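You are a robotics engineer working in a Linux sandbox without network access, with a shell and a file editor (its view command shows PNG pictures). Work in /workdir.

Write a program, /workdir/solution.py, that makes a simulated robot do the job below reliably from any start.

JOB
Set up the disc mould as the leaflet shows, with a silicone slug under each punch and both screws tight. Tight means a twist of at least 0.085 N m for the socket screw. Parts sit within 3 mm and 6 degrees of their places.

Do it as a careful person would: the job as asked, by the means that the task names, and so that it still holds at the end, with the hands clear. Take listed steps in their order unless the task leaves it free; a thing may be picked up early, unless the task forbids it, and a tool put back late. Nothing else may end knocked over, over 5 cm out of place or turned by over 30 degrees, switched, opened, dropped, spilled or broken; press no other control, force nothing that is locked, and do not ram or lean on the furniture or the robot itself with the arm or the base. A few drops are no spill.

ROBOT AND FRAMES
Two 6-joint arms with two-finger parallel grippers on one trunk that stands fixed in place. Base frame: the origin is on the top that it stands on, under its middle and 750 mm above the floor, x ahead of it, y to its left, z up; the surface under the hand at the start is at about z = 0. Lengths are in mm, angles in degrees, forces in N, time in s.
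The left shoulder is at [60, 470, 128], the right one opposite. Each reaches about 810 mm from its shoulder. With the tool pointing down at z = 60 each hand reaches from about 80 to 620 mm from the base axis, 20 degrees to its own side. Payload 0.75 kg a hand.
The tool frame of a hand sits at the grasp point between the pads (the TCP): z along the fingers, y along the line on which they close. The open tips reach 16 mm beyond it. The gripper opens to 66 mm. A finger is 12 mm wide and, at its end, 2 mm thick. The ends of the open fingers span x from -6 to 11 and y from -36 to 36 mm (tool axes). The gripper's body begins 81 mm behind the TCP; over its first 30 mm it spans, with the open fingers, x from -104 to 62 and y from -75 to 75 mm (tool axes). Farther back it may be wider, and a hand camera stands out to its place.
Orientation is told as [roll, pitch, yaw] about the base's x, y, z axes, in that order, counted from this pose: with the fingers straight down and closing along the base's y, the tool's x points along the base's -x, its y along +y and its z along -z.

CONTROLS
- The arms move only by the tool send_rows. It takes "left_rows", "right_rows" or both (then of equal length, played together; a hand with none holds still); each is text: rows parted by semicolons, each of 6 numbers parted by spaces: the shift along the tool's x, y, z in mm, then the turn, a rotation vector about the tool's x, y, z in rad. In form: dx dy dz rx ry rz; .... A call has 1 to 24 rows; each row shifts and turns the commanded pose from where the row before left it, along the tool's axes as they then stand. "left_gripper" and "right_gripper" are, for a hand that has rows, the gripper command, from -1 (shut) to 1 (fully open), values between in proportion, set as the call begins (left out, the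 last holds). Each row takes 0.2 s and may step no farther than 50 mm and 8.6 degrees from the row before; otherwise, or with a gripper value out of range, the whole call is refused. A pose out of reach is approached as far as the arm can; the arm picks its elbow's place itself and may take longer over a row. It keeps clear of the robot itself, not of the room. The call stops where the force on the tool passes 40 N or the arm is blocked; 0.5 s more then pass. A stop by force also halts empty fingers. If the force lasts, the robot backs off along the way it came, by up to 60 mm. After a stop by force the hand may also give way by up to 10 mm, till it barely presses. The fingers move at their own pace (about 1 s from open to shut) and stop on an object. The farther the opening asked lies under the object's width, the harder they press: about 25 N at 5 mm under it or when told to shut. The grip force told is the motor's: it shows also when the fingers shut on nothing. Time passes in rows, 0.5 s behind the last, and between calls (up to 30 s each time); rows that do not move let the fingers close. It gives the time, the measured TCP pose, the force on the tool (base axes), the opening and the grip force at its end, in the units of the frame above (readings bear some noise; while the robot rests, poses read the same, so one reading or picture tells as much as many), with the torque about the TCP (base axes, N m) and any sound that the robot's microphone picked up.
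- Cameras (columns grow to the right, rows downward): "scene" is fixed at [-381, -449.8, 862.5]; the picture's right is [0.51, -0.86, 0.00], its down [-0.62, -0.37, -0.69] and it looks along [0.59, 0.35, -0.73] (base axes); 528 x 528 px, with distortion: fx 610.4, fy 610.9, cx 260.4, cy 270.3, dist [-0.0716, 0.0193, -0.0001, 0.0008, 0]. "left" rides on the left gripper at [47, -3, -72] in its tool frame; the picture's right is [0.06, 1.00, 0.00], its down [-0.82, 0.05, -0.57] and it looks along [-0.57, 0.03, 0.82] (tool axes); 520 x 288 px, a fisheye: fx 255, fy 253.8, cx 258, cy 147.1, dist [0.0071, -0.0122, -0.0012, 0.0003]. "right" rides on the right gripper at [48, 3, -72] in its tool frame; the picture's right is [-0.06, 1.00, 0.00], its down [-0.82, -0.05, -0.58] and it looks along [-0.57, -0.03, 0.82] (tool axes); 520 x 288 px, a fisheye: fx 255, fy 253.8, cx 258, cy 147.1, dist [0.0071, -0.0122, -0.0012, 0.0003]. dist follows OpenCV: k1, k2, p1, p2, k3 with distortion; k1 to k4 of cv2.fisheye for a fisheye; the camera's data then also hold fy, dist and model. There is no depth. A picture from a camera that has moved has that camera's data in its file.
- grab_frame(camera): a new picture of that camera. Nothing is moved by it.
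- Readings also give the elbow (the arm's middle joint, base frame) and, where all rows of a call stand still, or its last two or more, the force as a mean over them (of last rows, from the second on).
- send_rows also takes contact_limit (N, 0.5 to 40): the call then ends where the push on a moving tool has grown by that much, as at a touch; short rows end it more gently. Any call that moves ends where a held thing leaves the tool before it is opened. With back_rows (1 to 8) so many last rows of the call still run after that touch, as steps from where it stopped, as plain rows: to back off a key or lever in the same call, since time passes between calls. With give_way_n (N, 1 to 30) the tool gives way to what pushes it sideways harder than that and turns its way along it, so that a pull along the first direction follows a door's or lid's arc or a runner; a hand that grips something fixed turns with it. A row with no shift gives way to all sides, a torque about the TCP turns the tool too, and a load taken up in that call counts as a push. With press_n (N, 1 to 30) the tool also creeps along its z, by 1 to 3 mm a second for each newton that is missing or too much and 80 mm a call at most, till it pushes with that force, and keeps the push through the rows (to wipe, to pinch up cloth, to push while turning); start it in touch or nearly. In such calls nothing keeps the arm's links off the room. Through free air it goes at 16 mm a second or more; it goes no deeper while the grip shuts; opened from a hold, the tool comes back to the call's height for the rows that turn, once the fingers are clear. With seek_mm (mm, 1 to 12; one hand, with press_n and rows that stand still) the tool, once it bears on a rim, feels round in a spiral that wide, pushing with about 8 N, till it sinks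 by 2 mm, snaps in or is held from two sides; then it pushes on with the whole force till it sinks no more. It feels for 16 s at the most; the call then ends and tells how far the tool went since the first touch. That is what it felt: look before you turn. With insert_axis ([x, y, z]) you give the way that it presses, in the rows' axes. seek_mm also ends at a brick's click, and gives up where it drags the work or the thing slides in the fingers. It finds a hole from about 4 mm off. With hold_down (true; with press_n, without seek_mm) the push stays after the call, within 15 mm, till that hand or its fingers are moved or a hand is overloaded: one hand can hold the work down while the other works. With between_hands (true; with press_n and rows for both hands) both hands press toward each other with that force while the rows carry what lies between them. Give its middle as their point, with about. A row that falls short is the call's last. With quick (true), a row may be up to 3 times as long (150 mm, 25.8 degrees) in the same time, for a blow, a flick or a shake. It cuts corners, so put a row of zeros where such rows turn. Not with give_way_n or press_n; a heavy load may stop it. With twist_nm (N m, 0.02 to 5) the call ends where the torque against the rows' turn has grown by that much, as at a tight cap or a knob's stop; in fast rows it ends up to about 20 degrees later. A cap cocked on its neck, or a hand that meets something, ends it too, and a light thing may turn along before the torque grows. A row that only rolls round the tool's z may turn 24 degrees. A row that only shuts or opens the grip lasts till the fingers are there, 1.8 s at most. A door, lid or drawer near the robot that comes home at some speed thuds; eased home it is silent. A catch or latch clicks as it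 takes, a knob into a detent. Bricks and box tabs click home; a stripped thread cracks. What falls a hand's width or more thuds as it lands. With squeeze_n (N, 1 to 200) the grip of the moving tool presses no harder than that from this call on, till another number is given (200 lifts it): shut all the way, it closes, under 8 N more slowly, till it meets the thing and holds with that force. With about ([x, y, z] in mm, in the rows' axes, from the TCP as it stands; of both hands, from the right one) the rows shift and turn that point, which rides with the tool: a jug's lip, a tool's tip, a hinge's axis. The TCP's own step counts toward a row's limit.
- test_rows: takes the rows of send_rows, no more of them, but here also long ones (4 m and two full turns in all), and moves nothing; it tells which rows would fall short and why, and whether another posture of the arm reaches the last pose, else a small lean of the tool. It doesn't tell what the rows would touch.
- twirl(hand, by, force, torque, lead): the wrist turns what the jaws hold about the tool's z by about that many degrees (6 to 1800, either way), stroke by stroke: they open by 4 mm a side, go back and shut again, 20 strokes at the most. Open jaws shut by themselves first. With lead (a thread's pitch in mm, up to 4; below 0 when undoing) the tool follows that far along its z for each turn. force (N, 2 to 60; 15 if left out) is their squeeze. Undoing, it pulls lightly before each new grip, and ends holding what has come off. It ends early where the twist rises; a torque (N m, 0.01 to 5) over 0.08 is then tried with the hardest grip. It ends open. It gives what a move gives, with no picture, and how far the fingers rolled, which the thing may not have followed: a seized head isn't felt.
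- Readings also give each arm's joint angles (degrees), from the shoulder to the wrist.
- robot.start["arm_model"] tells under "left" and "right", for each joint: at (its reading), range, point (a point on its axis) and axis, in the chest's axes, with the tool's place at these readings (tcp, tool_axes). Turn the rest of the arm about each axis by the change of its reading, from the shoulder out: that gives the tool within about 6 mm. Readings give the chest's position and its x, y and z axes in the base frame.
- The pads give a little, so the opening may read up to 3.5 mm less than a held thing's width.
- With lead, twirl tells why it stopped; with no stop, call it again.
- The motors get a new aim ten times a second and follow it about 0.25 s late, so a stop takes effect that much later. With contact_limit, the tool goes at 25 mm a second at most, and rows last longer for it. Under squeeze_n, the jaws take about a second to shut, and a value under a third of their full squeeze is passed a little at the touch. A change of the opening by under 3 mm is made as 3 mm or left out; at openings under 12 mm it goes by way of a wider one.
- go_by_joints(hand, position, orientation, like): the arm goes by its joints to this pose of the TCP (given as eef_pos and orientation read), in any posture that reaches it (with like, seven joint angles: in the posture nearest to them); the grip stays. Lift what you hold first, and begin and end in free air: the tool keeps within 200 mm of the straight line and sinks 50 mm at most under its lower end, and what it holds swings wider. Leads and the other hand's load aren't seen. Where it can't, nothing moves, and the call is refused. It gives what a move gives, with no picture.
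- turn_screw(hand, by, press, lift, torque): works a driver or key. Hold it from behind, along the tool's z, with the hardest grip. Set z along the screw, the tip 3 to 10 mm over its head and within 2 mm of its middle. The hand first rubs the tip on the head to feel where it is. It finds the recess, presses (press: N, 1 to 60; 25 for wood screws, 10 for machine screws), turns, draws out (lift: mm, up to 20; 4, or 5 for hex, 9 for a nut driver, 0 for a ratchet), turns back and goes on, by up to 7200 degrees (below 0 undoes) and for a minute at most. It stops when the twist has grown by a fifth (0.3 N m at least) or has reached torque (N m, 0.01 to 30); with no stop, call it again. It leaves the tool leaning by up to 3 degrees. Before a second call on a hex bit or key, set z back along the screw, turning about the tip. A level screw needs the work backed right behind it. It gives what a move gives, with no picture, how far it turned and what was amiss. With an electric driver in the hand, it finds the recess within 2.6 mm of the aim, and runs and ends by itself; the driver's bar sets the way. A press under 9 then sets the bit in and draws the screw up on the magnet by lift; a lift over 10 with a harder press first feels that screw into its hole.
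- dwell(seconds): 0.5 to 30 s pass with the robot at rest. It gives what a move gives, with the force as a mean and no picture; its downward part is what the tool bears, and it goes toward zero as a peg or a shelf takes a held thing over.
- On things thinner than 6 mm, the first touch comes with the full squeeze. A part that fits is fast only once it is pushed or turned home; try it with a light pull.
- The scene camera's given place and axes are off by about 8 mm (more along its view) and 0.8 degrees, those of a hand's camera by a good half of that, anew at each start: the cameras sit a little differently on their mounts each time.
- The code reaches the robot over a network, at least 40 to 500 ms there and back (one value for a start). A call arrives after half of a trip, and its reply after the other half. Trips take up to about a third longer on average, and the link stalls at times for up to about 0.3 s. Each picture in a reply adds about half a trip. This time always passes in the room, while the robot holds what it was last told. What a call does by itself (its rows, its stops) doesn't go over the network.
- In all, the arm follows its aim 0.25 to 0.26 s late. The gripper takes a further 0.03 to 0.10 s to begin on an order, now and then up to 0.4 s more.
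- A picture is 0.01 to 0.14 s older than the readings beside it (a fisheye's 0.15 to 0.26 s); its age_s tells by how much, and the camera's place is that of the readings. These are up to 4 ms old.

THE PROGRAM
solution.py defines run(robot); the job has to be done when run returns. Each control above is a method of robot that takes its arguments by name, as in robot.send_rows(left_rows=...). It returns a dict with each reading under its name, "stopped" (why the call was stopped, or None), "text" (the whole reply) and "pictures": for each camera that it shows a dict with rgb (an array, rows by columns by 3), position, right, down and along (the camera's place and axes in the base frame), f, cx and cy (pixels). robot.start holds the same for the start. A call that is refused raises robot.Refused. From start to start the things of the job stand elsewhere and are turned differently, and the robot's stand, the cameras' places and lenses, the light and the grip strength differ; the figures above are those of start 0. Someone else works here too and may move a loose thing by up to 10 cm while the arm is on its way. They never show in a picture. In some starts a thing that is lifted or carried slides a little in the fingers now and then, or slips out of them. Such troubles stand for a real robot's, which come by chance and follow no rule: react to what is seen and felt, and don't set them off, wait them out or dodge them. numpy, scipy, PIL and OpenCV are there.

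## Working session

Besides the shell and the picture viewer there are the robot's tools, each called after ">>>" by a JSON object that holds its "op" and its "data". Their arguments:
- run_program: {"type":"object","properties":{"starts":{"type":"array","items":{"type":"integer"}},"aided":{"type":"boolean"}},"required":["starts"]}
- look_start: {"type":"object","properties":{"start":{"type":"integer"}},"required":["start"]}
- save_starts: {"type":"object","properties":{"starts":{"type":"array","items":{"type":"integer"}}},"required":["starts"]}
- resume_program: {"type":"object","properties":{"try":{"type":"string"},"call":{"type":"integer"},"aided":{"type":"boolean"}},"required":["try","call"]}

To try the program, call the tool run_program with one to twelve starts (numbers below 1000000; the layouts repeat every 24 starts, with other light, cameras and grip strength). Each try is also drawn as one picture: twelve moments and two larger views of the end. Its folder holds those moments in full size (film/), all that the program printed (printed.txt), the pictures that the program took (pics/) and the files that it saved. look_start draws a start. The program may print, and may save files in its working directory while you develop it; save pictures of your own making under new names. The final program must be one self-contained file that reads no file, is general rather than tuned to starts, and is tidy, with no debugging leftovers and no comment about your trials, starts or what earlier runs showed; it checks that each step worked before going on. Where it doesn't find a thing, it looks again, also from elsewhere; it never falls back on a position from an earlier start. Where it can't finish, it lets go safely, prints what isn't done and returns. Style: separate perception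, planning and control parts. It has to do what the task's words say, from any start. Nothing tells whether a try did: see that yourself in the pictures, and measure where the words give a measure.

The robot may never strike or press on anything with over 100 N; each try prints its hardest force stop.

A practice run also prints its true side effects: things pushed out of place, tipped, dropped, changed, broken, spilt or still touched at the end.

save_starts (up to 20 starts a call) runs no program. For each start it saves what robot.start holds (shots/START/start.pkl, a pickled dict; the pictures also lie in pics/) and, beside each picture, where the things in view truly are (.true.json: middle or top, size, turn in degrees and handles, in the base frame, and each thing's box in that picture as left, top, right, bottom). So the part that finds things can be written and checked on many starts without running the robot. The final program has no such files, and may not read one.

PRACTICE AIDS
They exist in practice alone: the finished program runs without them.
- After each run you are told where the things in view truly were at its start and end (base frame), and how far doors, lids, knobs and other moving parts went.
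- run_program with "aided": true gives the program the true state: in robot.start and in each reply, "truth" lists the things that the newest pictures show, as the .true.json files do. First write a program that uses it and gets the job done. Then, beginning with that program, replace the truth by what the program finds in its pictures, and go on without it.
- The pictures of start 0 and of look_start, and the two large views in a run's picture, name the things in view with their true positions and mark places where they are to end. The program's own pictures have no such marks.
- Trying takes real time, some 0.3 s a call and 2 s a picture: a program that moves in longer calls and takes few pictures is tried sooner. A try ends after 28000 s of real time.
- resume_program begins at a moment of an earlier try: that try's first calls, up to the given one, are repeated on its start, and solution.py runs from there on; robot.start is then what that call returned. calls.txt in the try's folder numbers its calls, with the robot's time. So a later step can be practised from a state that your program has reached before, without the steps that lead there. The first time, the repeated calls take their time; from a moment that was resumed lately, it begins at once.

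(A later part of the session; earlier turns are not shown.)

```bash
cd /workdir && cat src/26_bench.py src/30_kin.py
```

```text
# ======================================================================================================
# Perception: what lies where
# ======================================================================================================

HELD_SPREAD = spread((0.7, 0.3, 0.5), (0.8, 2.0, 1))
SLID_SPREAD = spread((3.0, 0.5, 4.0), (2, 8, 3))
SLIDES = [step_pose((x, 0, z, 0, np.radians(pivot), 0)) for x in (-4, 0, 4) for z in (-3, 0, 3, 7) for pivot in (-10, 0, 10)]
COCKINGS = [pose()] + [pose(rotation=turn(axis)) for axis in ring(0, 0, 0, np.radians(9), 5)[0]]


@dataclass(eq=False)
class Holder(Thing):
    """The mould or the rack, with what stands in it. Members are in its frame, and the first is its own body."""
    members: list

    @property
    def whole(self):
        return Stack(tuple(self.members))


@dataclass(eq=False)
class Held(Thing):
    """A thing in the tool's frame. Fits start from its anchor, so that their errors do not add up."""
    anchor: np.ndarray
    planned: np.ndarray
    width: float


def upright(matrix, level=None):
    return flat_pose(*matrix[:2, 3], yaw_of(matrix), matrix[2, 3] if level is None else level)


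def within(picture, camera, thing):
    """The share of a thing's top that lies in the picture, and not too far off."""
    points = carry(inv(camera) @ thing.pose, thing.shape.face())
    return np.mean(picture.shows(picture.project(points)) & (norm(points, axis=1) < 420))


def shows_ring_in_bore(picture, camera_insert, radius, height):
    """How clearly a picture shows a ring that lies down in an insert's bore, from 0 to 1."""
    eye, (points, tangents) = inv(camera_insert)[:3, 3], ring(0, 0, height, radius, 48)
    at_mouth = points + (eye - points) * (INSERT.height - height) / (eye[2] - height)
    seen = (norm(at_mouth[:, :2], axis=1) < INSERT.bore - 1) & picture.shows(picture.project(carry(camera_insert, points)))
    if seen.sum() < 8:
        return 0.0
    pixels, normals = pixels_and_normals(picture, camera_insert, points[seen], tangents[seen])
    offsets, strength = picture.edges_across(pixels, normals, 3)
    return (strength * np.exp(-0.5 * offsets ** 2)).max(1).mean()


class Bench:
    """The things on the bench, as the pictures have shown them."""

    def __init__(self, calibration):
        self.calibration = calibration
        self.mould = self.rack = self.leaflet = self.key = None
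        self.racked = [Thing(RACK, pose()), *(Thing(shape, pose((x, 0, z))) for shape, x, z in RACK_SLOTS)]
        self.loose = []
        self.mirages = []

    def things(self, without=None):
        """Everything that is known, in the base frame."""
        joined = [Thing(member.shape, holder.pose @ member.pose) for holder in (self.mould, self.rack) if holder
                  for member in holder.members if without not in (holder, member)]
        return joined + [thing for thing in (*self.loose, self.leaflet) if thing and thing is not without]

    def blockers(self, camera, without=None):
        return [thing.seen_from(camera) for thing in (*self.things(without), *MAST)]

    def pose_of(self, part):
        return at_rest(part.shape, self.rack.pose @ part.pose if part in self.racked else part.pose)

    def spares(self, shape):
        return [part for part in self.loose + (self.racked if self.rack else []) if part.shape is shape]

    def forget(self, part):
        (self.racked if part in self.racked else self.loose).remove(part)

    def refute(self, part):
        """Forgets a part that a close look has not borne out. What is refuted twice is not believed again."""
        self.mirages.append(Thing(part.shape, self.pose_of(part)))
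        self.forget(part)

    def is_mirage(self, thing):
        return sum(old.shape is thing.shape and old.fallen == thing.fallen and norm(old.middle - thing.middle) < 10
                   for old in self.mirages) > 1

    def fits_of(self, thing, pictures):
        """For each picture that should show a thing, its fit there."""
        pairs = []
        for picture in pictures:
            camera = self.calibration.camera(picture)
            if within(picture, camera, thing) > 0.4:
                blockers = self.blockers(camera, thing)
                fit = fit_resting(picture, camera, thing, spread((4, 4, 2), (0.6, 0.6, 5 if thing.fallen else 2)), star(4, 3),
                                  COARSE[1:], blockers, thing.whole if isinstance(thing, Holder) else None)
                if not looks_like(picture, thing.shape, fit.pose, blockers, thing.fallen):
                    fit.score = min(fit.score, 0.3)
                pairs += [(picture, fit)] * bool(fit.seen > 0.3)
        return pairs

    def candidates(self, shape, pictures, fallen=False):
        """Things of one shape that are not known yet, those that most pictures agree on first."""
        found, others = [], [*self.things(), *MAST]
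        for picture in pictures:
            camera = self.calibration.camera(picture)
            fits = find_loose(picture, camera, shape, others)
            if fallen and shape.rests:
                fits += find_fallen(picture, camera, shape, others + [self.key] * bool(self.key))
            for fit in fits:
                seen = on_bench(shape, camera @ fit.pose)
                found += ([Holder(RACK, seen @ flat_pose(0, 0, half), self.racked) for half in (0, 180)] if shape is RACK
                          else [Thing(shape, seen)])
        distinct = [a for k, a in enumerate(found) if not self.is_mirage(a)
                    and not any(norm(pose_gap(a.pose, b.pose) * (1, 1, 1, 9, 9, 9)) < 5 for b in found[:k])]
        support = {thing: sum(fit.seen ** 2 * (fit.score - 0.5) for _, fit in self.fits_of(thing, pictures))
                   for thing in distinct}
        ranked = []
        for thing in sorted(distinct, key=lambda thing: -support[thing]):
            apart = max(18, shape.height / 2)
            if support[thing] > 0.04 and all(norm(thing.middle - other.middle) > apart for other in ranked):
                ranked.append(thing)
        note('cands', shape.name, [(t.middle[:2].round().tolist(), round(tilt_of(t.pose)), round(yaw_of(t.pose)), round(float(support[t]), 2)) for t in ranked])  #DEV
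        return ranked

    def learn_from(self, thing, pictures):
        """Calibrates the arms on a flat thing."""
        for picture, fit in self.fits_of(thing, pictures):
            if fit.score > (0.6 if thing is self.rack else 0.75) and fit.seen > 0.45:
                self.calibration.add(picture, fit, thing)

    def find_mould(self, pictures):
        """Finds the bolster with arms that are not calibrated yet, and takes a first calibration from it."""
        sightings = [(picture, fit) for picture in pictures
                     for fit in find_loose(picture, self.calibration.camera(picture), BOLSTER, list(MAST), rough=True)]
        sightings.sort(key=lambda pair: -pair[1].seen * (pair[1].score - 0.65))
        mould, chosen = None, {}
        for picture, fit in sightings:
            seen = upright(self.calibration.camera(picture) @ fit.pose, 0.0)
            note('bolster', picture.side, '%.2f %.2f' % (fit.score, fit.seen), seen[:2, 3], round(yaw_of(seen)))  #DEV
            mould = mould or Holder(BOLSTER, seen, [Thing(BOLSTER, pose())])
            if abs(wrap(yaw_of(seen) - yaw_of(mould.pose))) < 15 and norm(seen[:3, 3] - mould.place) < 70:
                chosen.setdefault(picture.side, (picture, fit))
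        if len(chosen) < len(self.calibration.arms):
            return False
        self.mould = mould
        for picture, fit in chosen.values():
            self.calibration.add(picture, fit, mould)
        return True

    def find_mould_again(self, pictures):
        """Finds the mould, with all that is in it, by its uppermost plate."""
        plate = [member for member in self.mould.members if isinstance(member.shape, Block)][-1]
        best = (0.08, None)
        for picture in pictures:
            camera = self.calibration.camera(picture)
            for guess in Overhead(picture, camera, plate.place[2] + plate.shape.height, 2.5).matches(plate.shape, 2):
                for half in (0, 180):
                    fit = fit_shape(picture, self.mould.whole, inv(camera) @ guess @ flat_pose(0, 0, half) @ inv(plate.pose),
                                    spread((4, 4, 2), (0.6, 0.6, 3)), COARSE[1:])
                    best = max(best, (fit.seen * (fit.score - 0.6), camera @ fit.pose), key=lambda option: option[0])
        if best[1] is not None:
            self.mould.pose = upright(best[1], 0.0)
        return best[1] is not None

    def find_leaflet(self, pictures):
        self.leaflet = None
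        self.leaflet = fit_leaflet(np.vstack([paper_rim(p, self.calibration.camera(p), self.things()) for p in pictures]))

    def find_rack(self, pictures):
        """Looks for the rack, unless the pictures bear out its known place or do not show that."""
        if self.rack is None or max((fit.score for _, fit in self.fits_of(self.rack, pictures)), default=1) < 0.55:
            self.rack = None
            self.rack = next(iter(self.candidates(RACK, pictures)), None)

    def find_key(self, pictures):
        for stand in self.candidates(KEY_STAND, pictures)[:1]:
            self.key = Thing(KEY_ROOM, stand.pose)

    def see_holder(self, picture, holder, blockers=(), guess=None):
        """The pose at which a picture shows the mould or the rack; None if it is not near its place.

        Its known place follows if it has been pushed.
        """
        camera = self.calibration.camera(picture)
        guess = inv(camera) @ (holder.pose if guess is None else guess)
        fit = fit_around(picture, holder.whole, guess, spread((2, 2, 2.5), (0.35, 0.35, 0.5)),
                         [pose(UP * z) for z in (0, -3, 3)], COARSE[2:], blockers)
        if fit.score < 0.6 and fit.seen > 0.12:
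            fit = fit_around(picture, holder.whole, guess, spread((5, 5, 2.5), (0.35, 0.35, 2.5)), star(7), COARSE, blockers)
        note('  group %s %.2f %.2f' % (holder.shape.name, fit.score, fit.seen), step_of(inv(guess) @ fit.pose) * DEG)  #DEV
        if fit.score < 0.55 or fit.seen < 0.12:
            return None
        seen = camera @ fit.pose
        if norm(pose_gap(seen, holder.pose) * (1, 1, 0, 0, 0, 80)) > 2.5:
            holder.pose = upright(seen, 0.0)
        return seen

    def see_member(self, picture, mould, member, blockers=(), rise=0.0, cocked=False):
        """The fit, in the mould's frame, of a part that is in it. It may stand higher by up to rise, or be cocked."""
        camera_mould = inv(self.calibration.camera(picture)) @ mould
        others = [*blockers, *(Thing(m.shape, camera_mould @ m.pose) for m in self.mould.members if m is not member)]
        tilt = 5.0 if cocked else 0.05 + rise / 12
        covariance = spread((1.5, 1.5, rise / 3) if cocked else (0.4, 0.4, 0.2 + rise / 3), (tilt, tilt, 0.5))
        offsets = [pose(UP * z) @ cocking for z in np.arange(0, rise + 1, 3) for cocking in (COCKINGS if cocked else [pose()])]
        fit = fit_around(picture, member.shape, camera_mould @ member.pose, covariance, offsets, FINE[1:], others)
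        if rise and not has_its_colour(picture, member.shape, fit.pose, others):
            fit.score = min(fit.score, 0.3)
        fit.pose = inv(camera_mould) @ fit.pose
        return fit

    def see_slug(self, picture, mould, slug):
        """Above zero if a picture shows the top of a slug down in its insert, below zero if it shows the bare bottom."""
        insert = min((m for m in self.mould.members if m.shape is INSERT), key=lambda m: norm(m.place - slug.place))
        camera_insert = inv(self.calibration.camera(picture)) @ mould @ self.see_member(picture, mould, insert).pose
        return (shows_ring_in_bore(picture, camera_insert, SLUG_TOP_RADIUS, BORE_BOTTOM + SLUG_THICKNESS)
                - shows_ring_in_bore(picture, camera_insert, INSERT.bore, BORE_BOTTOM))

    def see_spare(self, picture, part, guess=None):
        """Where a picture shows a part that is still to be set in; None if it is not near its place or the guess."""
        camera, reach = self.calibration.camera(picture), 6.0 if guess is None else 2.0
        if guess is None and part in self.racked:
            rack = self.see_holder(picture, self.rack)
            if rack is not None:
                guess, reach = at_rest(part.shape, rack @ part.pose), 2.0
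        thing = Thing(part.shape, self.pose_of(part) if guess is None else guess)
        blockers, flat = self.blockers(camera, part), isinstance(part.shape, Block)
        fit = fit_resting(picture, camera, thing, spread((reach, reach, 2 if flat else 0.3), (0.3, 0.3, 3)), star(reach),
                          COARSE if reach > 3 else FINE, blockers)
        note('  spare %s %.2f %.2f' % (part.shape.name, fit.score, fit.seen), pose_gap(camera @ fit.pose, thing.pose) * DEG)  #DEV
        coloured = any(has_its_colour(picture, part.shape, fit.pose, blockers, fallen) for fallen in (thing.fallen, True))
        return at_rest(part.shape, camera @ fit.pose) if fit.score > 0.5 and coloured else None

    def see_held(self, picture, held):
        """Updates a held part's pose in the tool's frame. Returns the fit's score."""
        mount = self.calibration.mount(picture.side)
        guess, pinch = inv(mount) @ held.anchor, inv(held.anchor) @ pose(PINCH)
        fit = fit_shape(picture, held.shape, guess, spread_in(pinch, HELD_SPREAD), FINE[1:])
        slid = fit_around(picture, held.shape, guess, spread_in(pinch, SLID_SPREAD),
                          [pinch @ slide @ inv(pinch) for slide in SLIDES])
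        note('  held %.2f %.2f' % (fit.score, fit.seen), step_of(inv(pinch) @ inv(guess) @ fit.pose @ pinch) * DEG, 'slid %.2f' % slid.score, step_of(inv(pinch) @ inv(guess) @ slid.pose @ pinch) * DEG, picture.opening)  #DEV
        if slid.score > fit.score + (0.3 if held.shape is SLUG else 0.18):
            fit, held.anchor = slid, mount @ slid.pose
        held.pose = mount @ fit.pose
        return fit.score


# ======================================================================================================
# Planning: kinematics
# ======================================================================================================

SIDES = ("left", "right")
WAIST, SHOULDER, ELBOW, FOREARM, PITCH, ROLL = np.eye(6)


class Arm:
    """Kinematics of one arm. Joints, in degrees: waist, shoulder, elbow, forearm roll, wrist pitch, wrist roll."""

    UPPER = np.array([59.55, 0.0, 300.0])
    FOREARM = 300.0
    HAND = 199.7
    LOW = np.array([-170.0, -100.0, 22.0, -100.0, 12.0, -171.0])
    HIGH = np.array([170.0, 66.0, 165.0, 100.0, 122.0, 171.0])

    def __init__(self, side):
        self.sign = 1 if side == "right" else -1
        self.shoulder = np.array([60.0, -470.0 * self.sign, 128.0])

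    def chain(self, joints):
        """The joints' axes, a point on each, and the tool's pose."""
        s = self.sign
        local_axes = ((0, 0, s), (0, 1, 0), (0, 1, 0), (s, 0, 0), (0, 1, 0), (s, 0, 0))
        links = ((0, 0, 0), self.UPPER, (self.FOREARM, 0, 0), (0, 0, 0), (0, 0, 0), (self.HAND, 0, 0))
        rotation, point, axes, points = np.eye(3), self.shoulder, [], []
        for angle, axis, link in zip(np.radians(joints - np.array([0, 0, 90, 0, 0, 0])), local_axes, links):
            axes.append(rotation @ axis)
            points.append(point)
            rotation = rotation @ turn(np.multiply(axis, angle))
            point = point + rotation @ link
        return np.array(axes), np.array(points), pose(point, rotation @ turn((0, np.pi / 2, 0)))

    def tool(self, joints):
        return self.chain(joints)[2]

    def jacobian(self, joints, point=None):
        """Shift of a point on the tool and turn of the tool, per degree of each joint."""
        axes, points, tool = self.chain(joints)
        point = tool[:3, 3] if point is None else point
        return np.radians(np.vstack([np.cross(axes, point - points).T, axes.T]))

    def joints(self, tool):
        """Joints for a tool pose, with the elbow up and the wrist bent down; stretched where out of reach."""
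        wrist = tool[:3, 3] - self.HAND * tool[:3, 2] - self.shoulder
        azimuth = np.arctan2(wrist[1], wrist[0])
        upper, span = norm(self.UPPER), norm(wrist)
        at_shoulder = np.arccos(np.clip((upper ** 2 + span ** 2 - self.FOREARM ** 2) / (2 * upper * span), -1, 1))
        at_elbow = np.arccos(np.clip((upper ** 2 + self.FOREARM ** 2 - span ** 2) / (2 * upper * self.FOREARM), -1, 1))
        crank = np.arctan2(self.UPPER[0], self.UPPER[2])
        shoulder = np.pi / 2 - np.arcsin(wrist[2] / span) - at_shoulder - crank
        elbow = np.pi - at_elbow + crank
        forearm = turn(UP * azimuth) @ turn((0, shoulder + elbow - np.pi / 2, 0))
        m = forearm.T @ tool[:3, :3] @ turn((0, -np.pi / 2, 0))
        wrist_joints = (self.sign * np.arctan2(m[1, 0], -m[2, 0]), np.arccos(np.clip(m[0, 0], -1, 1)),
                        self.sign * np.arctan2(m[0, 1], m[0, 2]))
        return np.degrees(np.r_[self.sign * azimuth, shoulder, elbow, wrist_joints])

    def margin(self, joints):
        """Degrees to the nearest joint limit."""
        return min((joints - self.LOW).min(), (self.HIGH - joints).min())

    def overhang(self, joints):
        """How far the top of the upper arm leans out behind the shoulder, away from the bench's middle."""
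        return -self.UPPER[2] * np.sin(np.radians(joints[1])) * np.sin(np.radians(joints[0]))

    def between(self, start, end, pace=38.0):
        """Joints on the way from start to end, near enough to each other for one row each, slower at both ends."""
        samples = [self.tool(start + (end - start) * share) for share in np.linspace(0, 1, 5)]
        gaps = np.array([pose_gap(a, b) for a, b in zip(samples, samples[1:])])
        count = int(4 * max(norm(gaps[:, :3], axis=1).max(), 290 * norm(gaps[:, 3:], axis=1).max()) / pace) + 1
        shares = np.r_[0.4, np.arange(1, count), count - 0.4, count] / count
        return [start + (end - start) * share for share in shares]


def tool_at(place, heading, lean=0.0):
    """The tool's pose with its camera facing this way, and its fingers leaning forward; in degrees."""
    return pose(place, turn(UP * np.radians(heading)) @ turn((0, -np.radians(lean), 0)) @ TOOL_DOWN)
```

```bash
cd /workdir && cat src/32_plan.py src/50_hand.py
```

```text
# ======================================================================================================
# Planning: clearances and paths
# ======================================================================================================

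# Balls (x, y, z, radius) that cover the gripper, in the tool's frame; a finger's y counts from the half opening.
FINGER_BALLS = np.array([(0.5, 1, 14.5, 1.8), (6.5, 1, 14.5, 1.8), (-1, 2.5, 8, 3), (7, 2.5, 8, 3), (-3, 4.5, 0, 4.5),
                         (7, 4.5, 0, 4.5), (-5, 7, -10, 7), (8, 7, -10, 7), (-9, 11, -25, 11), (8, 11, -25, 11),
                         (-12, 13, -45, 16), (12, 13, -45, 16), (0, 13, -62, 20)], float)
BODY_BALLS = np.array([(0, y, -85, 26) for y in (-62, -31, 0, 31, 62)]
                      + [(x, y, z, 30) for x, z in ((-95, -117), (-68, -122)) for y in (-10, 10)]
                      + [(-35, 0, -115, 32), (48, 0, -82, 19), (0, 0, -120, 40), (0, 0, -160, 40), (0, 0, -200, 42)], float)
LINK_RADIUS = 38.0
MOST_OVERHANG = {"left": 150.0, "right": 48.0}

MAST = (Thing(Round("mast", "grey", ((51.0, 0.0, 42.0), (37.0, 42.0, 102.0))), pose()),
        Thing(Round("pole", "grey", ((21.0, 0.0, 600.0),)), pose((-3, 0, 95), turn((0, np.radians(-18), 0)))))
ARM_FOOT = Round("arm's foot", "black", ((100.0, 0.0, 20.0), (58.0, 20.0, 85.0), (45.0, 85.0, 150.0)))


class Space:
    """The room that one hand has among obstacles, with its fingers so far open and perhaps a thing in them."""

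    def __init__(self, side, obstacles, opening, held=None):
        self.side, self.arm = side, Arm(side)
        self.obstacles = [*obstacles, *MAST, Thing(ARM_FOOT, pose(self.arm.shoulder * (1, 1, 0)))]
        fingers = FINGER_BALLS + (0, opening / 2, 0, 0)
        self.balls = np.vstack([fingers, fingers * (1, -1, 1, 1), BODY_BALLS])
        if held is not None:
            skin = carry(held.pose, held.shape.skin())
            self.balls = np.vstack([self.balls, np.c_[skin, np.full(len(skin), 4.0)]])

    def clearance(self, postures):
        """For each posture, the least gap to anything. Past a joint limit it is below zero."""
        centres, limits = [], []
        for joints in postures:
            _, points, tool = self.arm.chain(joints)
            forearm = points[2] + np.linspace(0, 0.85, 6)[:, None] * (points[4] - points[2])
            centres.append(np.vstack([carry(tool, self.balls[:, :3]), forearm]))
            limits.append(min(5 * self.arm.margin(joints), MOST_OVERHANG[self.side] - self.arm.overhang(joints)))
        centres, radii = np.array(centres), np.r_[self.balls[:, 3], np.full(6, LINK_RADIUS)]
        gaps = np.where(radii > 10, centres[..., 2], np.inf)
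        flat = centres.reshape(-1, 3)
        for thing in self.obstacles:
            gaps = np.minimum(gaps, thing.shape.distance(carry(inv(thing.pose), flat)).reshape(gaps.shape))
        limits = np.array(limits)
        return np.minimum((gaps - radii).min(1), np.where(limits < 0, limits, np.inf))

    def postures(self, tools):
        """Joints for tool poses, and their clearances; out of reach they are far below zero."""
        postures = [self.arm.joints(tool) for tool in tools]
        reached = [norm(pose_gap(self.arm.tool(joints), tool)[:3]) < 0.5 for joints, tool in zip(postures, tools)]
        return np.array(postures), np.where(reached, self.clearance(postures), -100.0)

    def passable(self, start, end, slack):
        """Whether the way keeps its distance; near its ends, as much as these ends have will do."""
        count = int(np.abs((end - start) / (3, 3, 3, 8, 6, 10)).max()) + 3
        gaps = self.clearance(np.linspace(start, end, count))
        steps = np.arange(count)
        return np.all(gaps >= np.minimum(slack, np.minimum(gaps[0] + 2 * steps, gaps[-1] + 2 * steps[::-1]) - 1.5))

    def stations(self, start, end):
        """Postures that a path from start to end may go by, the shortest detours first."""
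        over = [self.arm.joints(shifted(self.arm.tool(joints), shift + UP * rise))
                for joints in (start, (start + end) / 2, end) for rise in (35, 80, 130)
                for shift in [0 * UP, *ring(0, 0, 0, 0.8 * rise, 6)[0]]]
        high = [np.array([waist, shoulder, elbow, 0, pitch, roll])
                for waist in (start[0], (start[0] + end[0]) / 2, end[0], 40, 65)
                for shoulder, elbow, pitch in ((-8, 100, 105), (-8, 85, 110), (5, 85, 100))
                for roll in (start[5], (start[5] + end[5]) / 2, end[5])]
        options = np.array(over + high)
        options = options[self.clearance(options) > 20]
        return sorted(options, key=lambda via: effort(start, via) + effort(via, end))

    def path(self, start, end):
        """Stations in joint space after the start."""
        for slack in (20.0, 8.0):
            if self.passable(start, end, slack):
                return [end]
            stations = self.stations(start, end)
            outward, inward = [], []
            for via in stations:
                leaves, arrives = self.passable(start, via, slack), self.passable(via, end, slack)
                if leaves and arrives:
                    return [via, end]
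                outward += [via] * bool(leaves)
                inward += [via] * bool(arrives)
            for first, second in sorted(itertools.product(outward[:12], inward[:12]), key=lambda pair: effort(*pair)):
                if self.passable(first, second, slack):
                    return [first, second, end]
        raise Trouble(f"the {self.side} arm finds no free way")


def effort(start, end):
    return norm((end - start) * (1, 1, 1, 0.4, 0.5, 0.15))


# ======================================================================================================
# Planning: grasps, strokes and views
# ======================================================================================================

@dataclass(frozen=True)
class Handling:
    """How a kind of part is taken. Heights count from the part's foot."""
    side: str        # the hand that is tried first
    tips: float      # the height at which the fingertips grip
    width: float     # the part's width there
    opening: float   # the fingers' opening while they come down around it
    rise: float      # how far it is lifted straight up
    squeeze: float = 200.0
    lean: float = 0.0


HANDLING = {
    INSERT: Handling("left", 24.0, 25.0, 44.0, 45.0),
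    RETAINER: Handling("left", 3.5, 50.0, 66.0, 50.0),
    PRESS_PLATE: Handling("left", 3.5, 50.0, 66.0, 50.0),
    SCREW: Handling("right", 18.5, 9.5, 26.0, 30.0),
    SLUG: Handling("right", 6.5, 16.5, 34.0, 40.0, squeeze=200.0),
    PUNCH: Handling("right", 15.0, 24.5, 42.0, 40.0),
    PILLAR: Handling("right", 63.0, 12.0, 30.0, 36.0),
    THERMOMETER: Handling("right", 35.0, 30.0, 48.0, 36.0, lean=20.0),
}
LEANS = (0, 8, 16, 24, 32, -8, -16, -24, -32)
HOVER = 26.0
SCREW_HOME, SCREW_PITCH, SCREW_GRIP, TURNING_OPENING = 20.0, 1.0, 21.6, 18.0


@dataclass(frozen=True)
class Seat:
    """A part's place in the bolster's frame, with the heights of its foot at the hole's rim and at home."""
    shape: object
    place: tuple
    rim: float
    home: float
    fall: float = 0.0   # how far above home the fingers have to let go

    def at(self, height):
        return flat_pose(*self.place, 0, height)

    def opens_in(self, member):
        """Whether the hole's rim lies in the top of this member of the mould."""
        rim = carry(inv(member.pose), [(*self.place, self.rim)])
        return abs(rim[0, 2] - member.shape.height) < 1 and member.shape.distance(rim)[0] < 1


@dataclass(frozen=True)
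class Grasp:
    """The heading is counted from the part's own yaw if it is a plate."""
    part: Thing
    side: str
    lean: float
    heading: float

    def tool(self, part_pose):
        own = yaw_of(part_pose) if isinstance(self.part.shape, Block) else 0.0
        return grasp_pose(self.part.shape, part_pose, own + self.heading, self.lean)


def grasp_pose(shape, part, heading, lean):
    """The tool's pose that grips an upright part."""
    return tool_at(part[:3, 3] + UP * HANDLING[shape].tips, heading, lean) @ pose(-PINCH)


def strain(space, tool, rises):
    """How ill a tool pose, and the way up from it, suits the arm; infinite where it will not do."""
    postures, gaps = space.postures([shifted(tool, UP * rise) for rise in rises])
    if gaps.min() < 0.5 or np.abs(np.diff(postures, axis=0)).max() > 60:
        return np.inf
    waist, shoulder, elbow, forearm, pitch, roll = postures[0]
    return (20 / (gaps.min() + 1) + (forearm / 25) ** 2 + abs(roll) / 70 + (max(50 - elbow, 0) / 12) ** 2
            + (max(40 - pitch, 0) / 12) ** 2 + 4 / (1 + min(space.arm.margin(joints) for joints in postures)))


def seat_strain(side, obstacles, seat, mould, tool_part, turns):
    """The strain and the turn of the easiest way to hold a part, which has this pose in the hand, into its seat."""
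    space = Space(side, obstacles, min(HANDLING[seat.shape].width + 8, 66))
    depth, goal = seat.rim - seat.home - seat.fall, mould @ seat.at(seat.home + seat.fall)
    return min((strain(space, goal @ flat_pose(0, 0, angle) @ inv(tool_part), (0, depth + 8, depth + HOVER)), angle)
               for angle in turns)


def turns_for(shape):
    return np.arange(0.0, 360.0, 180.0 if isinstance(shape, Block) else 15.0)


def plan_grasp(bench, seat):
    """The easiest grasp on any spare part that also suits the seat. Keeps off the hex key if it can."""
    shape, handling = seat.shape, HANDLING[seat.shape]
    for side, key in itertools.product(sorted(SIDES, key=lambda side: side != handling.side), (bench.key, None)):
        best = (np.inf, None)
        for lean in sorted(LEANS, key=lambda lean: abs(lean - handling.lean)):
            cost = abs(lean - handling.lean) / 6
            if cost < best[0]:
                cost += seat_strain(side, bench.things(), seat, bench.mould.pose, inv(grasp_pose(shape, pose(), 0, lean)),
                                    turns_for(shape))[0]
            for part in bench.spares(shape) if cost < best[0] else ():
                space = Space(side, bench.things(without=part) + [key] * bool(key), handling.opening)
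                for grasp in (Grasp(part, side, lean, heading) for heading in turns_for(shape)):
                    total = cost + strain(space, grasp.tool(bench.pose_of(part)), (0, 12, HOVER, handling.rise))
                    best = min(best, (total, grasp), key=lambda option: option[0])
        if best[1]:
            return best[1]
    raise Trouble(f"no grasp suits the {shape.name}")


def turning_pose(axis, height, heading):
    """The tool's pose with the fingertips around a screw's head."""
    return tool_at((*axis[:2], height), heading) @ pose((1, 0, 0) - PINCH)


def plan_strokes(obstacles, axis, height, opening):
    """The arm, and the first and the last heading, of the longest clockwise stroke around a screw."""
    options = []
    for side in SIDES:
        space = Space(side, obstacles, opening)
        reach = axis[:2] - space.arm.shoulder[:2]
        headings = np.degrees(np.arctan2(reach[1], reach[0])) + np.arange(-150.0, 151.0, 10.0)
        postures, low = space.postures([turning_pose(axis, height + 4, heading) for heading in headings])
        _, high = space.postures([turning_pose(axis, height + HOVER, heading) for heading in headings])
        for free, run in itertools.groupby(range(len(headings)), lambda k: low[k] > 3.5 and high[k] > 8):
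            run = list(run)
            if free and len(run) > 8:
                spare = max(1, (len(run) - 25) // 2)
                first, last = headings[run[-1 - spare]], headings[run[spare]]
                options.append((first - last - 8 * max(60 - postures[0][2], 0) - norm(reach) / 10, side, first, last))
    if not options:
        raise Trouble("there is no room to turn the screw")
    return max(options)[1:]


PARK = np.array([35.0, -8.0, 100.0, 0.0, 112.0, 0.0])
NEAR_VIEW, FAR_VIEW = np.array([0, -8, 105, 0, 112, 0.0]), np.array([0, 6, 83, 0, 103, 0.0])
SURVEY = {"left": [NEAR_VIEW + WAIST * waist for waist in (35, 62, 87, 112)]
          + [FAR_VIEW + WAIST * waist for waist in (96, 81, 66, 51)],
          "right": [NEAR_VIEW + WAIST * waist for waist in (10, 35, 65, 95)]
          + [FAR_VIEW + WAIST * waist for waist in (90, 74, 58, 42)]}


def views_of(arm, place):
    """Tool poses that show a place on the bench from near by, and from different sides."""
    reach = place[:2] - arm.shoulder[:2]
    outward, bearing = np.r_[reach / norm(reach), 0], np.degrees(np.arctan2(reach[1], reach[0]))
    return [tool_at(place * (1, 1, 0) - back * outward + height * UP, bearing + aside * arm.sign, lean)
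            for aside, back, height, lean in ((0, 60, 140, 0), (-50, 40, 120, 0), (45, 30, 120, 5), (0, 70, 110, 20))]


# ======================================================================================================
# Control: one hand
# ======================================================================================================

class Bump(Trouble):
    """A move was stopped."""


def read_pose(reply, side):
    angles = Rotation.from_euler("xyz", reply[f"{side}_orientation"], degrees=True)
    return pose(reply[f"{side}_eef_pos"], angles.as_matrix() @ TOOL_DOWN)


def rows_text(rows):
    return "; ".join(" ".join(f"{value:.5f}" for value in row) for row in rows)


class Hand:
    """Takes a hand to true poses. Its commands lead the soft joints by their sag and their friction."""

    FRICTION = np.array([0.17, 0.7, 0.33, 0.2, 0.25, 0.2])
    ROWS_PER_CALL = 24

    def __init__(self, robot, side, calibration):
        self.robot, self.side, self.calibration = robot, side, calibration
        self.arm = calibration.arms[side]
        self.reply = robot.start
        self.command = read_pose(self.reply, side)
        self.heading = np.zeros(6)
        self.trim = np.zeros(6)

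    @property
    def joints(self):
        return self.arm.joints(read_pose(self.reply, self.side))

    @property
    def tool(self):
        return self.calibration.tool(self.side, self.joints)

    @property
    def opening(self):
        return self.reply[f"{self.side}_finger_gap"]

    @property
    def force(self):
        return np.array(self.reply[f"{self.side}_ft_force"])

    def lead(self, joints):
        _, points, _ = self.arm.chain(joints)
        reach = norm((points[4] - points[1])[:2]) / 450
        return np.array([0, -0.9 * reach, -0.47, 0, -0.15, 0]) + self.trim + self.FRICTION * self.heading

    def send(self, rows, opening=None, **options):
        """Sends rows. Returns why they were stopped, if they were."""
        if opening is not None:
            options[f"{self.side}_gripper"] = float(np.clip(opening / 33 - 1, -1, 1))
        for first in range(0, len(rows), self.ROWS_PER_CALL):
            part = rows[first:first + self.ROWS_PER_CALL]
            self.reply = self.robot.send_rows(**{f"{self.side}_rows": rows_text(part)}, **options)
            for row in part:
                self.command = self.command @ step_pose(row)
            if self.reply["stopped"] or "press_n" in options:
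                self.command = read_pose(self.reply, self.side)
            if self.reply["stopped"]:
                return self.reply["stopped"]
        return None

    def regain_step(self):
        """Sets the commanded pose anew, since a sum of rows drifts. The hand has to be in free air."""
        self.trim[:], self.heading[:] = 0, 0
        self.command = self.arm.tool(self.joints + self.lead(self.joints))
        angles = Rotation.from_matrix(self.command[:3, :3] @ TOOL_DOWN).as_euler("xyz", degrees=True)
        self.reply = self.robot.go_by_joints(hand=self.side, position=self.command[:3, 3].tolist(),
                                             orientation=angles.tolist(), like=self.reply[f"{self.side}_joint angles"])

    def rows_along(self, path, stretch=1):
        """Rows that take the joint readings along a path."""
        rows, before, command = [], self.joints, self.command
        for joints in path:
            moves = np.abs(joints - before) > 0.04
            self.heading = np.where(moves, np.sign(joints - before), self.heading)
            before = np.where(moves, joints, before)
            after = self.arm.tool(joints + self.lead(joints))
            step = step_of(inv(command) @ after)
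            count = int(max(norm(step[:3]) / 48, norm(step[3:]) / 0.147) / stretch) + 1
            between = [command @ step_pose(step * k / count) for k in range(count + 1)]
            rows += [step_of(inv(a) @ b) for a, b in zip(between, between[1:])]
            command = after
        return rows

    def move(self, rows):
        stopped = self.send(rows)
        if stopped:
            raise Bump(f"the {self.side} arm was stopped: {stopped}")

    def spin(self, path, **options):
        """Follows a path of long rolls. Returns why it was stopped, if it was."""
        return self.send(self.rows_along(path, 3 if options.get("quick") else 1), **options)

    def follow(self, path):
        """Follows a path, and comes to rest."""
        self.move([*self.rows_along(path), np.zeros(6)])

    def swing(self, *stations):
        """Goes through these joint readings in free air."""
        self.regain_step()
        stations = (self.joints,) + stations
        self.follow([joints for a, b in zip(stations, stations[1:]) for joints in self.arm.between(a, b)])

    def line_to(self, target, pace):
        """Joint readings along the straight way to a true pose, so many mm apart."""
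        start = self.tool
        step = step_of(inv(start) @ target)
        count = int(max(norm(step[:3]), 200 * norm(step[3:])) / pace) + 1
        return [self.calibration.joints(self.side, start @ step_pose(step * (k + 1) / count)) for k in range(count)]

    def slide(self, target, pace=12.0):
        self.follow(self.line_to(target, pace))

    def rise(self, height):
        self.slide(shifted(self.tool, UP * height), 8)

    def settle(self, target, tolerance=0.6, point=(0, 0, 0), tries=6):
        """Corrects in free air until a point of the tool is where the true pose puts it. Returns what it misses by."""
        goal = self.calibration.joints(self.side, target)
        for attempt in range(tries + 1):
            miss = norm(carry(self.tool, point) - carry(target, point))
            if miss < tolerance or attempt == tries:
                return miss
            error = goal - self.joints
            self.trim += np.where(error * self.heading > 0, 0.8, 0.4) * np.clip(error, -0.7, 0.7)
            self.follow([goal])

    def nudge(self, *turns):
        """Turns the joints' commands by these degrees, one row each. The other joints keep theirs, and stay stuck."""
        aim, commands = self.arm.joints(self.command), [self.command]
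        for change in turns:
            heading = np.where(np.abs(change) > 1e-6, np.sign(change), self.heading)
            aim = aim + change + 0.8 * self.FRICTION * (heading - self.heading)
            self.heading = heading
            commands.append(self.arm.tool(aim))
        self.move([step_of(inv(a) @ b) for a, b in zip(commands, commands[1:])])

    def set_opening(self, opening, **options):
        self.send(np.zeros((1, 6)), opening, **options)

    def look(self):
        data = self.robot.grab_frame(camera=self.side)["pictures"][self.side]
        picture = Picture(data, self.side, self.joints, self.opening)
        if self.side in self.calibration.mounts:
            picture.mask_fingers(self.calibration.mount(self.side))
        return picture
```

```bash
cd /workdir && cat src/52_insert.py src/60_fitter.py src/70_job.py
```

```text
# ======================================================================================================
# Control: setting a held part into a hole
# ======================================================================================================

class Probe:
    """Fine moves of a held part's foot, made with as few joints as will do.

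    The force readings are too rough for light parts. A touch shows instead as a lag: the foot stays behind its
    command, and the soft arm presses with about 1.5 N for each millimetre of it. Sideways the wrist gives easily,
    so a chamfer guides the part.
    """

    TOUCH = 3.0
    ENTRY = 2.6
    MOST_FORCE = 10.0

    def __init__(self, hand, held):
        self.hand, self.held = hand, held
        self.free_lag = self.lag

    @property
    def pose(self):
        return self.hand.tool @ self.held.pose

    @property
    def height(self):
        return self.pose[2, 3]

    @property
    def lag(self):
        hand = self.hand
        return carry(hand.arm.tool(hand.joints) - hand.command, self.held.place)[2]

    @property
    def slopes(self):
        return self.hand.arm.jacobian(self.hand.arm.joints(self.hand.tool), self.pose[:3, 3])

    def bears(self, lag):
        """Whether the foot stays so far behind, or the force on it is more than friction accounts for."""
        return self.lag - self.free_lag > lag or self.hand.force[2] > self.MOST_FORCE

    def back_off(self):
        """Lifts the foot clear, by the shoulder alone."""
        height = self.height + 5
        for _ in range(8):
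            if self.height > height:
                break
            self.hand.nudge(SHOULDER * 5 / self.slopes[2, 1])

    def enter(self, goal):
        """Comes down by the shoulder while waist and wrist steer. Tells whether the foot went in at the goal pose."""
        joints, axes = ([0, 1, 4, 5], [0, 1, 2, 5]) if isinstance(self.held.shape, Block) else ([0, 1, 4], [0, 1, 2])
        self.free_lag, tolerance = np.inf, 0.6
        for _ in range(36):
            before, slopes = self.height, self.slopes
            gap = before - goal[2, 3]
            if gap < -self.ENTRY:
                return True
            if gap < 1.5 and not np.isfinite(self.free_lag):
                self.free_lag = self.lag
            if self.bears(self.TOUCH if gap < 1.5 else 2 * self.TOUCH):
                return False
            steer = np.zeros(6)
            steer[joints] = np.linalg.solve(slopes[np.ix_(axes, joints)], pose_gap(goal, self.pose)[axes])
            steer[1] = 0
            miss = norm((slopes @ steer)[[0, 1, 5]] * (1, 1, 65 * (len(axes) > 3)))
            steers = miss > (0.4 if gap > 0.8 else 1.1)
            waits = gap < 4 and miss > tolerance and steers
            tolerance += 0.12 * waits
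            down = 0 if waits else np.clip(gap - 2.5, 1.7, 3)
            self.hand.nudge(np.clip(0.6 * steer, -0.8, 0.8) * steers - SHOULDER * down / slopes[2, 1])
            note('     gap %.1f miss %.1f down %.1f lag %.1f' % (gap, miss, down, self.lag - self.free_lag), (self.pose - goal)[:3, 3], self.hand.force[2])  #DEV
            if down and goal[2, 3] + 0.8 < self.height < before - 0.8:
                self.free_lag = self.lag
        return False

    def sink(self, height):
        """Goes straight down to a height, or until it bears on something."""
        for _ in range(40):
            if self.height < height or self.bears(self.TOUCH + 1):
                break
            self.hand.nudge(np.linalg.solve(self.slopes, np.r_[0, 0, -2.2, 0, 0, 0]))
        note('     sunk %.1f lag %.1f' % (self.height - height, self.lag - self.free_lag), self.hand.force[2])  #DEV

    def wiggle(self, radius, twist):
        """Leans round a circle by waist and wrist, and twists to and fro by some degrees."""
        slopes = self.slopes
        across, along = radius / norm(slopes[:2, 0]), radius / norm(slopes[:2, 4])
        offsets = [np.sin(angle / 4) * (WAIST * across * np.cos(angle) + PITCH * along * np.sin(angle)
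                                        + ROLL * twist * np.sin(1.5 * angle)) for angle in np.linspace(0, 4 * np.pi, 17)]
        self.hand.nudge(*np.diff(offsets, axis=0))


# ======================================================================================================
# Control: looking round, taking, setting in, tightening
# ======================================================================================================

class Moved(Trouble):
    """A thing is not where it was seen before."""


class Askew(Trouble):
    """A part cannot be set in as it is held."""


def mount_of(start, side):
    """The camera's pose on the gripper as the robot tells it."""
    data = start["pictures"][side]
    axes = Rotation.from_matrix(np.c_[data["right"], data["down"], data["along"]]).as_matrix()
    return inv(read_pose(start, side)) @ pose(data["position"], axes)


class Fitter:
    """Both hands at work on the bench."""

    # Where the foot is aimed, from the hole as seen, at one attempt after another.
    AIMS = ((0, 0), (0, 0), *ring(0, 0, 0, 1.2, 4)[0][:, :2], (0, 0), *ring(0, 0, 0, 2.2, 6)[0][:, :2])

    def __init__(self, robot):
        self.start = robot.start
        self.calibration = Calibration({side: Arm(side) for side in SIDES})
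        self.hands = {side: Hand(robot, side, self.calibration) for side in SIDES}
        self.bench = Bench(self.calibration)
        self.at_work = None
        self.held = None
        self.taken_from = None

    def use(self, side):
        """The hand of this side, with the other one out of its way."""
        if self.at_work and self.at_work.side != side:
            self.park()
        self.at_work = self.hands[side]
        return self.at_work

    def space(self):
        return Space(self.at_work.side, self.bench.things(), self.at_work.opening, self.held)

    def travel(self, tool):
        hand = self.at_work
        path = self.space().path(hand.arm.joints(hand.tool), hand.arm.joints(tool))
        hand.swing(*[self.calibration.joints(hand.side, hand.arm.tool(joints)) for joints in path])

    def park(self):
        if self.at_work:
            self.travel(self.at_work.arm.tool(PARK))
            self.at_work = None

    def look_from(self, side, tools):
        """Pictures from those of these poses that are free."""
        hand, pictures = self.use(side), []
        if hand.opening < 60:
            self.travel(hand.arm.tool(NEAR_VIEW + WAIST * np.clip(hand.joints[0], 20, 90)))
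            hand.set_opening(66)
        for tool, gap in zip(tools, self.space().postures(tools)[1]):
            if gap > 22:
                self.travel(tool)
                pictures.append(hand.look())
        return pictures

    def look_over(self, side, shift=0.0):
        """Pictures of all the bench that one hand can see."""
        return self.look_from(side, [self.hands[side].arm.tool(joints + WAIST * shift) for joints in SURVEY[side]])

    def look_at(self, side, place):
        return self.look_from(side, views_of(self.hands[side].arm, place))

    def survey(self):
        """Calibrates the arms and finds everything."""
        bench, pictures = self.bench, {}
        for hand in self.hands.values():
            hand.swing(PARK)
        for side in SIDES:
            pictures[side] = self.look_over(side)
            self.calibration.set_mount(side, *fit_mount(pictures[side], mount_of(self.start, side)))
            for picture in pictures[side]:
                picture.mask_fingers(self.calibration.mount(side))
        for shift in (8, -8, None):
            if bench.find_mould(pictures["left"] + pictures["right"]):
                break
            if shift is None:
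                raise Trouble("the bolster is not in sight")
            for side in SIDES:
                pictures[side] += self.look_over(side, shift)
        bench.find_rack(pictures["right"])
        bench.find_leaflet(pictures["left"] + pictures["right"])
        for side in SIDES[::-1]:
            close = self.look_at(side, bench.mould.place)
            bench.learn_from(bench.mould, close + pictures[side])
            pictures[side] += close
        if bench.rack:
            bench.learn_from(bench.rack, pictures["right"])
        for shape in (RETAINER, PRESS_PLATE):
            bench.find_parts(shape, 1, pictures["left"])
            for plate in bench.spares(shape):
                bench.learn_from(plate, pictures["left"])
        bench.find_leaflet(pictures["left"] + pictures["right"])
        bench.find_key(pictures["right"])
        for shape in (INSERT, PUNCH, SLUG):
            bench.find_parts(shape, len(POCKETS), pictures[HANDLING[shape].side])

    def search(self, shape, count):
        """Looks over the bench again for the parts of a shape, from elsewhere if that shows none."""
        bench, first = self.bench, HANDLING[shape].side
        for side, shift in ((first, 0), (first, 9), *((side, 0) for side in SIDES if side != first)):
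            pictures = self.look_over(side, shift)
            if any(member.shape is shape for member in bench.racked):
                bench.find_rack(pictures)
            else:
                bench.find_parts(shape, count, pictures)
            if bench.spares(shape):
                return
        raise Trouble(f"no {shape.name} is in sight")

    def search_mould(self):
        """Looks for the mould with an empty hand, while the other keeps what it holds."""
        held, carrier = self.held, self.at_work
        self.park()
        self.held = None
        found = any(self.bench.find_mould_again(self.look_over(side, shift))
                    for side in SIDES if not (held and side == carrier.side) for shift in (0, 9))
        if held:
            self.use(carrier.side)
            self.held = held
        if not found:
            raise Trouble("the mould is not in sight")

    def take(self, seat):
        """Takes a part for a seat and lifts it."""
        bench, shape, handling = self.bench, seat.shape, HANDLING[seat.shape]
        grasp = plan_grasp(bench, seat)
        hand, part = self.use(grasp.side), grasp.part
        over = shape.height - handling.tips
        note(' take', shape.name, grasp.side, grasp.lean, grasp.heading, bench.pose_of(part)[:3, 3])  #DEV
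        hand.set_opening(handling.opening)
        self.travel(shifted(grasp.tool(bench.pose_of(part)), UP * (over + HOVER)))
        seen = bench.see_spare(hand.look(), part)
        if seen is not None:
            hand.slide(shifted(grasp.tool(seen), UP * (over + 6)))
            seen = bench.see_spare(hand.look(), part, seen)
        if seen is None:
            raise Moved(f"the {shape.name} is not where it was")
        tool = grasp.tool(seen)
        hand.slide(tool, 6)
        hand.settle(tool, 1.0, PINCH, 4)
        hand.set_opening(0, squeeze_n=handling.squeeze)
        note('  shut', hand.opening, hand.reply[hand.side + '_gripper_force'], pose_gap(hand.tool, tool)[:3])  #DEV
        if not -3.5 < hand.opening - handling.width < 1.5:
            raise Moved(f"the fingers have missed the {shape.name}")
        planned = inv(tool) @ seen
        in_hand = pose((inv(hand.tool) @ seen - planned)[:3, 3] * (1, 0, 1)) @ planned
        self.held, self.taken_from = Held(shape, in_hand, in_hand, planned), seen
        bench.forget(part)
        hand.rise(handling.rise)
        self.see_held(hand.look())

    @property
    def holds(self):
        """Whether the fingers are still on the part."""
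        return self.held is not None and self.at_work.opening > HANDLING[self.held.shape].width - 4

    def see_held(self, picture):
        if not self.holds:
            raise Bump(f"the {self.held.shape.name} has slipped out")
        self.bench.see_held(picture, self.held)

    def see_hole(self, seat, mould=None):
        """Looks at the held part and at the mould. Returns the mould's pose as it suits this seat."""
        bench, hand = self.bench, self.at_work
        picture = hand.look()
        self.see_held(picture)
        blockers = [self.held.seen_from(self.calibration.mount(hand.side))]
        seen = bench.see_holder(picture, bench.mould, blockers, mould)
        if seen is None:
            if mould is None:
                raise Moved("the mould is not where it was")
            return mould
        hole = seat.at(seat.rim)[:3, 3]
        rim = carry(seen, hole)
        for member in bench.mould.members:
            if seat.opens_in(member):
                fit = bench.see_member(picture, seen, member, blockers)
                note('  target %.2f %.2f' % (fit.score, fit.seen), carry(fit.pose @ inv(member.pose), hole) - hole)  #DEV
                rim = carry(seen @ fit.pose @ inv(member.pose), hole)
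        level = upright(seen)
        return shifted(level, rim - carry(level, hole))

    def set_in(self, seat):
        """Carries the held part to its seat, feels it in and lets go."""
        bench, hand, held = self.bench, self.at_work, self.held
        cost, angle = seat_strain(hand.side, bench.things(), seat, bench.mould.pose, held.planned, turns_for(seat.shape))
        if not np.isfinite(cost):
            raise Askew(f"this grasp of the {seat.shape.name} does not suit its seat")

        def tool_over(mould, gap):
            if tilt_of(inv(held.planned) @ held.pose) > 14:
                raise Askew(f"the {seat.shape.name} lies askew in the hand")
            return mould @ seat.at(seat.rim + gap) @ flat_pose(0, 0, angle) @ inv(held.pose)

        flat, over = isinstance(seat.shape, Block), tool_over(bench.mould.pose, HOVER)
        self.travel(self.beside(over) if flat else over)
        mould = self.see_hole(seat)
        if flat:
            hand.slide(tool_over(mould, HOVER))
        probe = Probe(hand, held)
        for aim in self.AIMS:
            hand.slide(tool_over(mould, 10), 8)
            mould = self.see_hole(seat, mould)
            note('  peck', aim, pose_gap(probe.pose, tool_over(mould, 0) @ held.pose) * DEG)  #DEV
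            if abs(probe.height - mould[2, 3] - seat.rim - 10) > 5 or tilt_of(probe.pose) > 1.2:
                hand.slide(tool_over(mould, 10), 8)
            if probe.enter(shifted(tool_over(mould, 0) @ held.pose, (*aim, 0))):
                break
            probe.back_off()
        else:
            raise Askew(f"the {seat.shape.name} does not go in")
        bottom = mould[2, 3] + seat.home + seat.fall
        probe.sink(bottom - 2)
        for radius in (2.0, 4.0, 4.0):
            if probe.height > bottom + (3.5 if seat.shape is SCREW else 1.5):
                probe.wiggle(radius, 1.0 if flat else 4.0)
                probe.sink(bottom - 2)
        note('  sunk to %.1f' % (probe.height - mould[2, 3]))  #DEV
        self.let_go()

    def beside(self, tool):
        """A pose next to this one, which shows what a held plate hides, and how high a part stands."""
        options = [shifted(tool, tool[:3, 1] * shift) for shift in (-52, 52)]
        return options[np.argmax(self.space().postures(options)[1])]

    def let_go(self):
        hand, shape = self.at_work, self.held.shape
        hand.set_opening(HANDLING[shape].width + 8, squeeze_n=200)
        self.held = None
        hand.rise(shape.height - HANDLING[shape].tips + HOVER)

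    def put_down(self):
        """Stands the held part on the bench where it was taken from."""
        hand, held = self.at_work, self.held
        place = upright(self.taken_from, 0.0)
        self.travel(shifted(place, UP * HOVER) @ inv(held.planned))
        hand.slide(shifted(place, UP * 9) @ inv(held.planned), 8)
        probe = Probe(hand, held)
        probe.sink(-3)
        self.bench.loose.append(Thing(held.shape, upright(probe.pose, 0.0)))
        self.let_go()

    def check(self, seat):
        """Looks whether a part is home in its seat, and enters it in the mould if so."""
        bench, hand = self.bench, self.at_work
        member = Thing(seat.shape, seat.at(seat.home))
        bench.mould.members.append(member)
        for k in range(2):
            if k:
                hand.slide(self.beside(hand.tool), 20)
            picture = hand.look()
            mould = bench.see_holder(picture, bench.mould)
            fit = bench.see_member(picture, bench.mould.pose if mould is None else mould, member, rise=5.0)
            note('  check %.2f %.2f' % (fit.score, fit.seen), pose_gap(fit.pose, member.pose) * DEG, true_of(seat, bench))  #DEV

    def see_screw(self, member):
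        """The foot of a screw that stands in the mould, were it screwed right down to the bench."""
        picture = self.at_work.look()
        mould = self.bench.see_holder(picture, self.bench.mould)
        if mould is None:
            raise Moved("the mould is not where it was")
        fit = self.bench.see_member(picture, mould, member, rise=1.0)
        note('  screw %.2f %.2f' % (fit.score, fit.seen), fit.pose[:3, 3] - member.place, member.place[2], true_of(Seat(SCREW, member.place[:2], 0, 0), self.bench))  #DEV
        return carry(mould, fit.pose[:3, 3]) - UP * fit.pose[2, 3]

    def stroke(self, member, foot, first, last, pace, **options):
        """Grips a screw's head, rolls clockwise, opens and rolls back. Returns why the roll was stopped, if it was."""
        hand = self.at_work
        count, start = int((first - last) / pace) + 1, member.place[2]
        end = max(start - SCREW_PITCH * (first - last) / 360, SCREW_HOME)
        tools = [turning_pose(foot, foot[2] + height + SCREW_GRIP, heading)
                 for height, heading in zip(np.linspace(start, end, count + 1), np.linspace(first, last, count + 1))]
        path = np.array([self.calibration.joints(hand.side, tool) for tool in tools])
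        hand.slide(tools[0], 5)
        hand.settle(tools[0], 1.0, PINCH, 3)
        hand.set_opening(0)
        gripped = hand.opening, hand.reply[hand.side + '_gripper_force']  #DEV
        stopped = hand.spin(path[1:], **options)
        reached = np.abs(path[:, 5] - hand.joints[5]).argmin()
        note('  stroke', options, gripped, hand.opening, 'lag %.2f' % ((hand.arm.joints(hand.command) - hand.joints)[5] * hand.heading[5]), 'turned %.0f' % abs(hand.joints[5] - path[0, 5]), stopped and stopped[:90])  #DEV
        member.pose[2, 3] = start + (end - start) * reached / count
        hand.set_opening(TURNING_OPENING)
        hand.spin(path[np.linspace(reached, 0, int(reached * pace / 16) + 2).round().astype(int)][1:], quick=True)
        return stopped

    def tighten(self, member):
        """Runs a screw down with the fingertips, stroke by stroke, and goes on until they slip on its head."""
        bench = self.bench
        axis = carry(bench.mould.pose, member.place)
        side, first, last = plan_strokes(bench.things(without=member), axis, SCREW_HOME + SCREW_GRIP, TURNING_OPENING)
        hand = self.use(side)
        hand.set_opening(TURNING_OPENING, squeeze_n=200)
        note(' turn', side, first, last)  #DEV
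        self.travel(turning_pose(axis, member.place[2] + SCREW_GRIP + HOVER, first))

        def relook():
            hand.slide(turning_pose(axis, member.place[2] + SCREW_GRIP + 15, first), 8)
            hand.regain_step()
            return self.see_screw(member)
        foot = self.see_screw(member)
        for count in itertools.count(1):
            self.stroke(member, foot, first, last, 21, quick=True)
            if member.place[2] < SCREW_HOME + 0.1:
                break
            if count % 5 == 0:
                foot = relook()
        foot = relook()
        for _ in range(5):
            if 'torque' in (self.stroke(member, foot, first, last, 8, twist_nm=0.07) or ''):
                break
        for _ in range(3):
            foot = relook()
            self.stroke(member, foot, first, last, 8)
        relook()
        hand.rise(HOVER)


# ======================================================================================================
# The job
# ======================================================================================================

SEATS = ([Seat(INSERT, place, 28.0, 10.0) for place in POCKETS[::-1]]
         + [Seat(RETAINER, PLATE_MIDDLE, 49.6, 28.0)]
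         + [Seat(SCREW, place, 40.0, 26.0) for place in SCREW_HOLES]
         + [Seat(SLUG, place, 49.6, 30.3, fall=14.5) for place in POCKETS]
         + [Seat(PUNCH, place, 49.6, 41.2) for place in POCKETS]
         + [Seat(PILLAR, place, 40.0, 10.0) for place in PILLAR_HOLES]
         + [Seat(PRESS_PLATE, PLATE_MIDDLE, 89.3, 68.0)]
         + [Seat(THERMOMETER, THERMOMETER_HOLE, 28.0, 10.0)])
```

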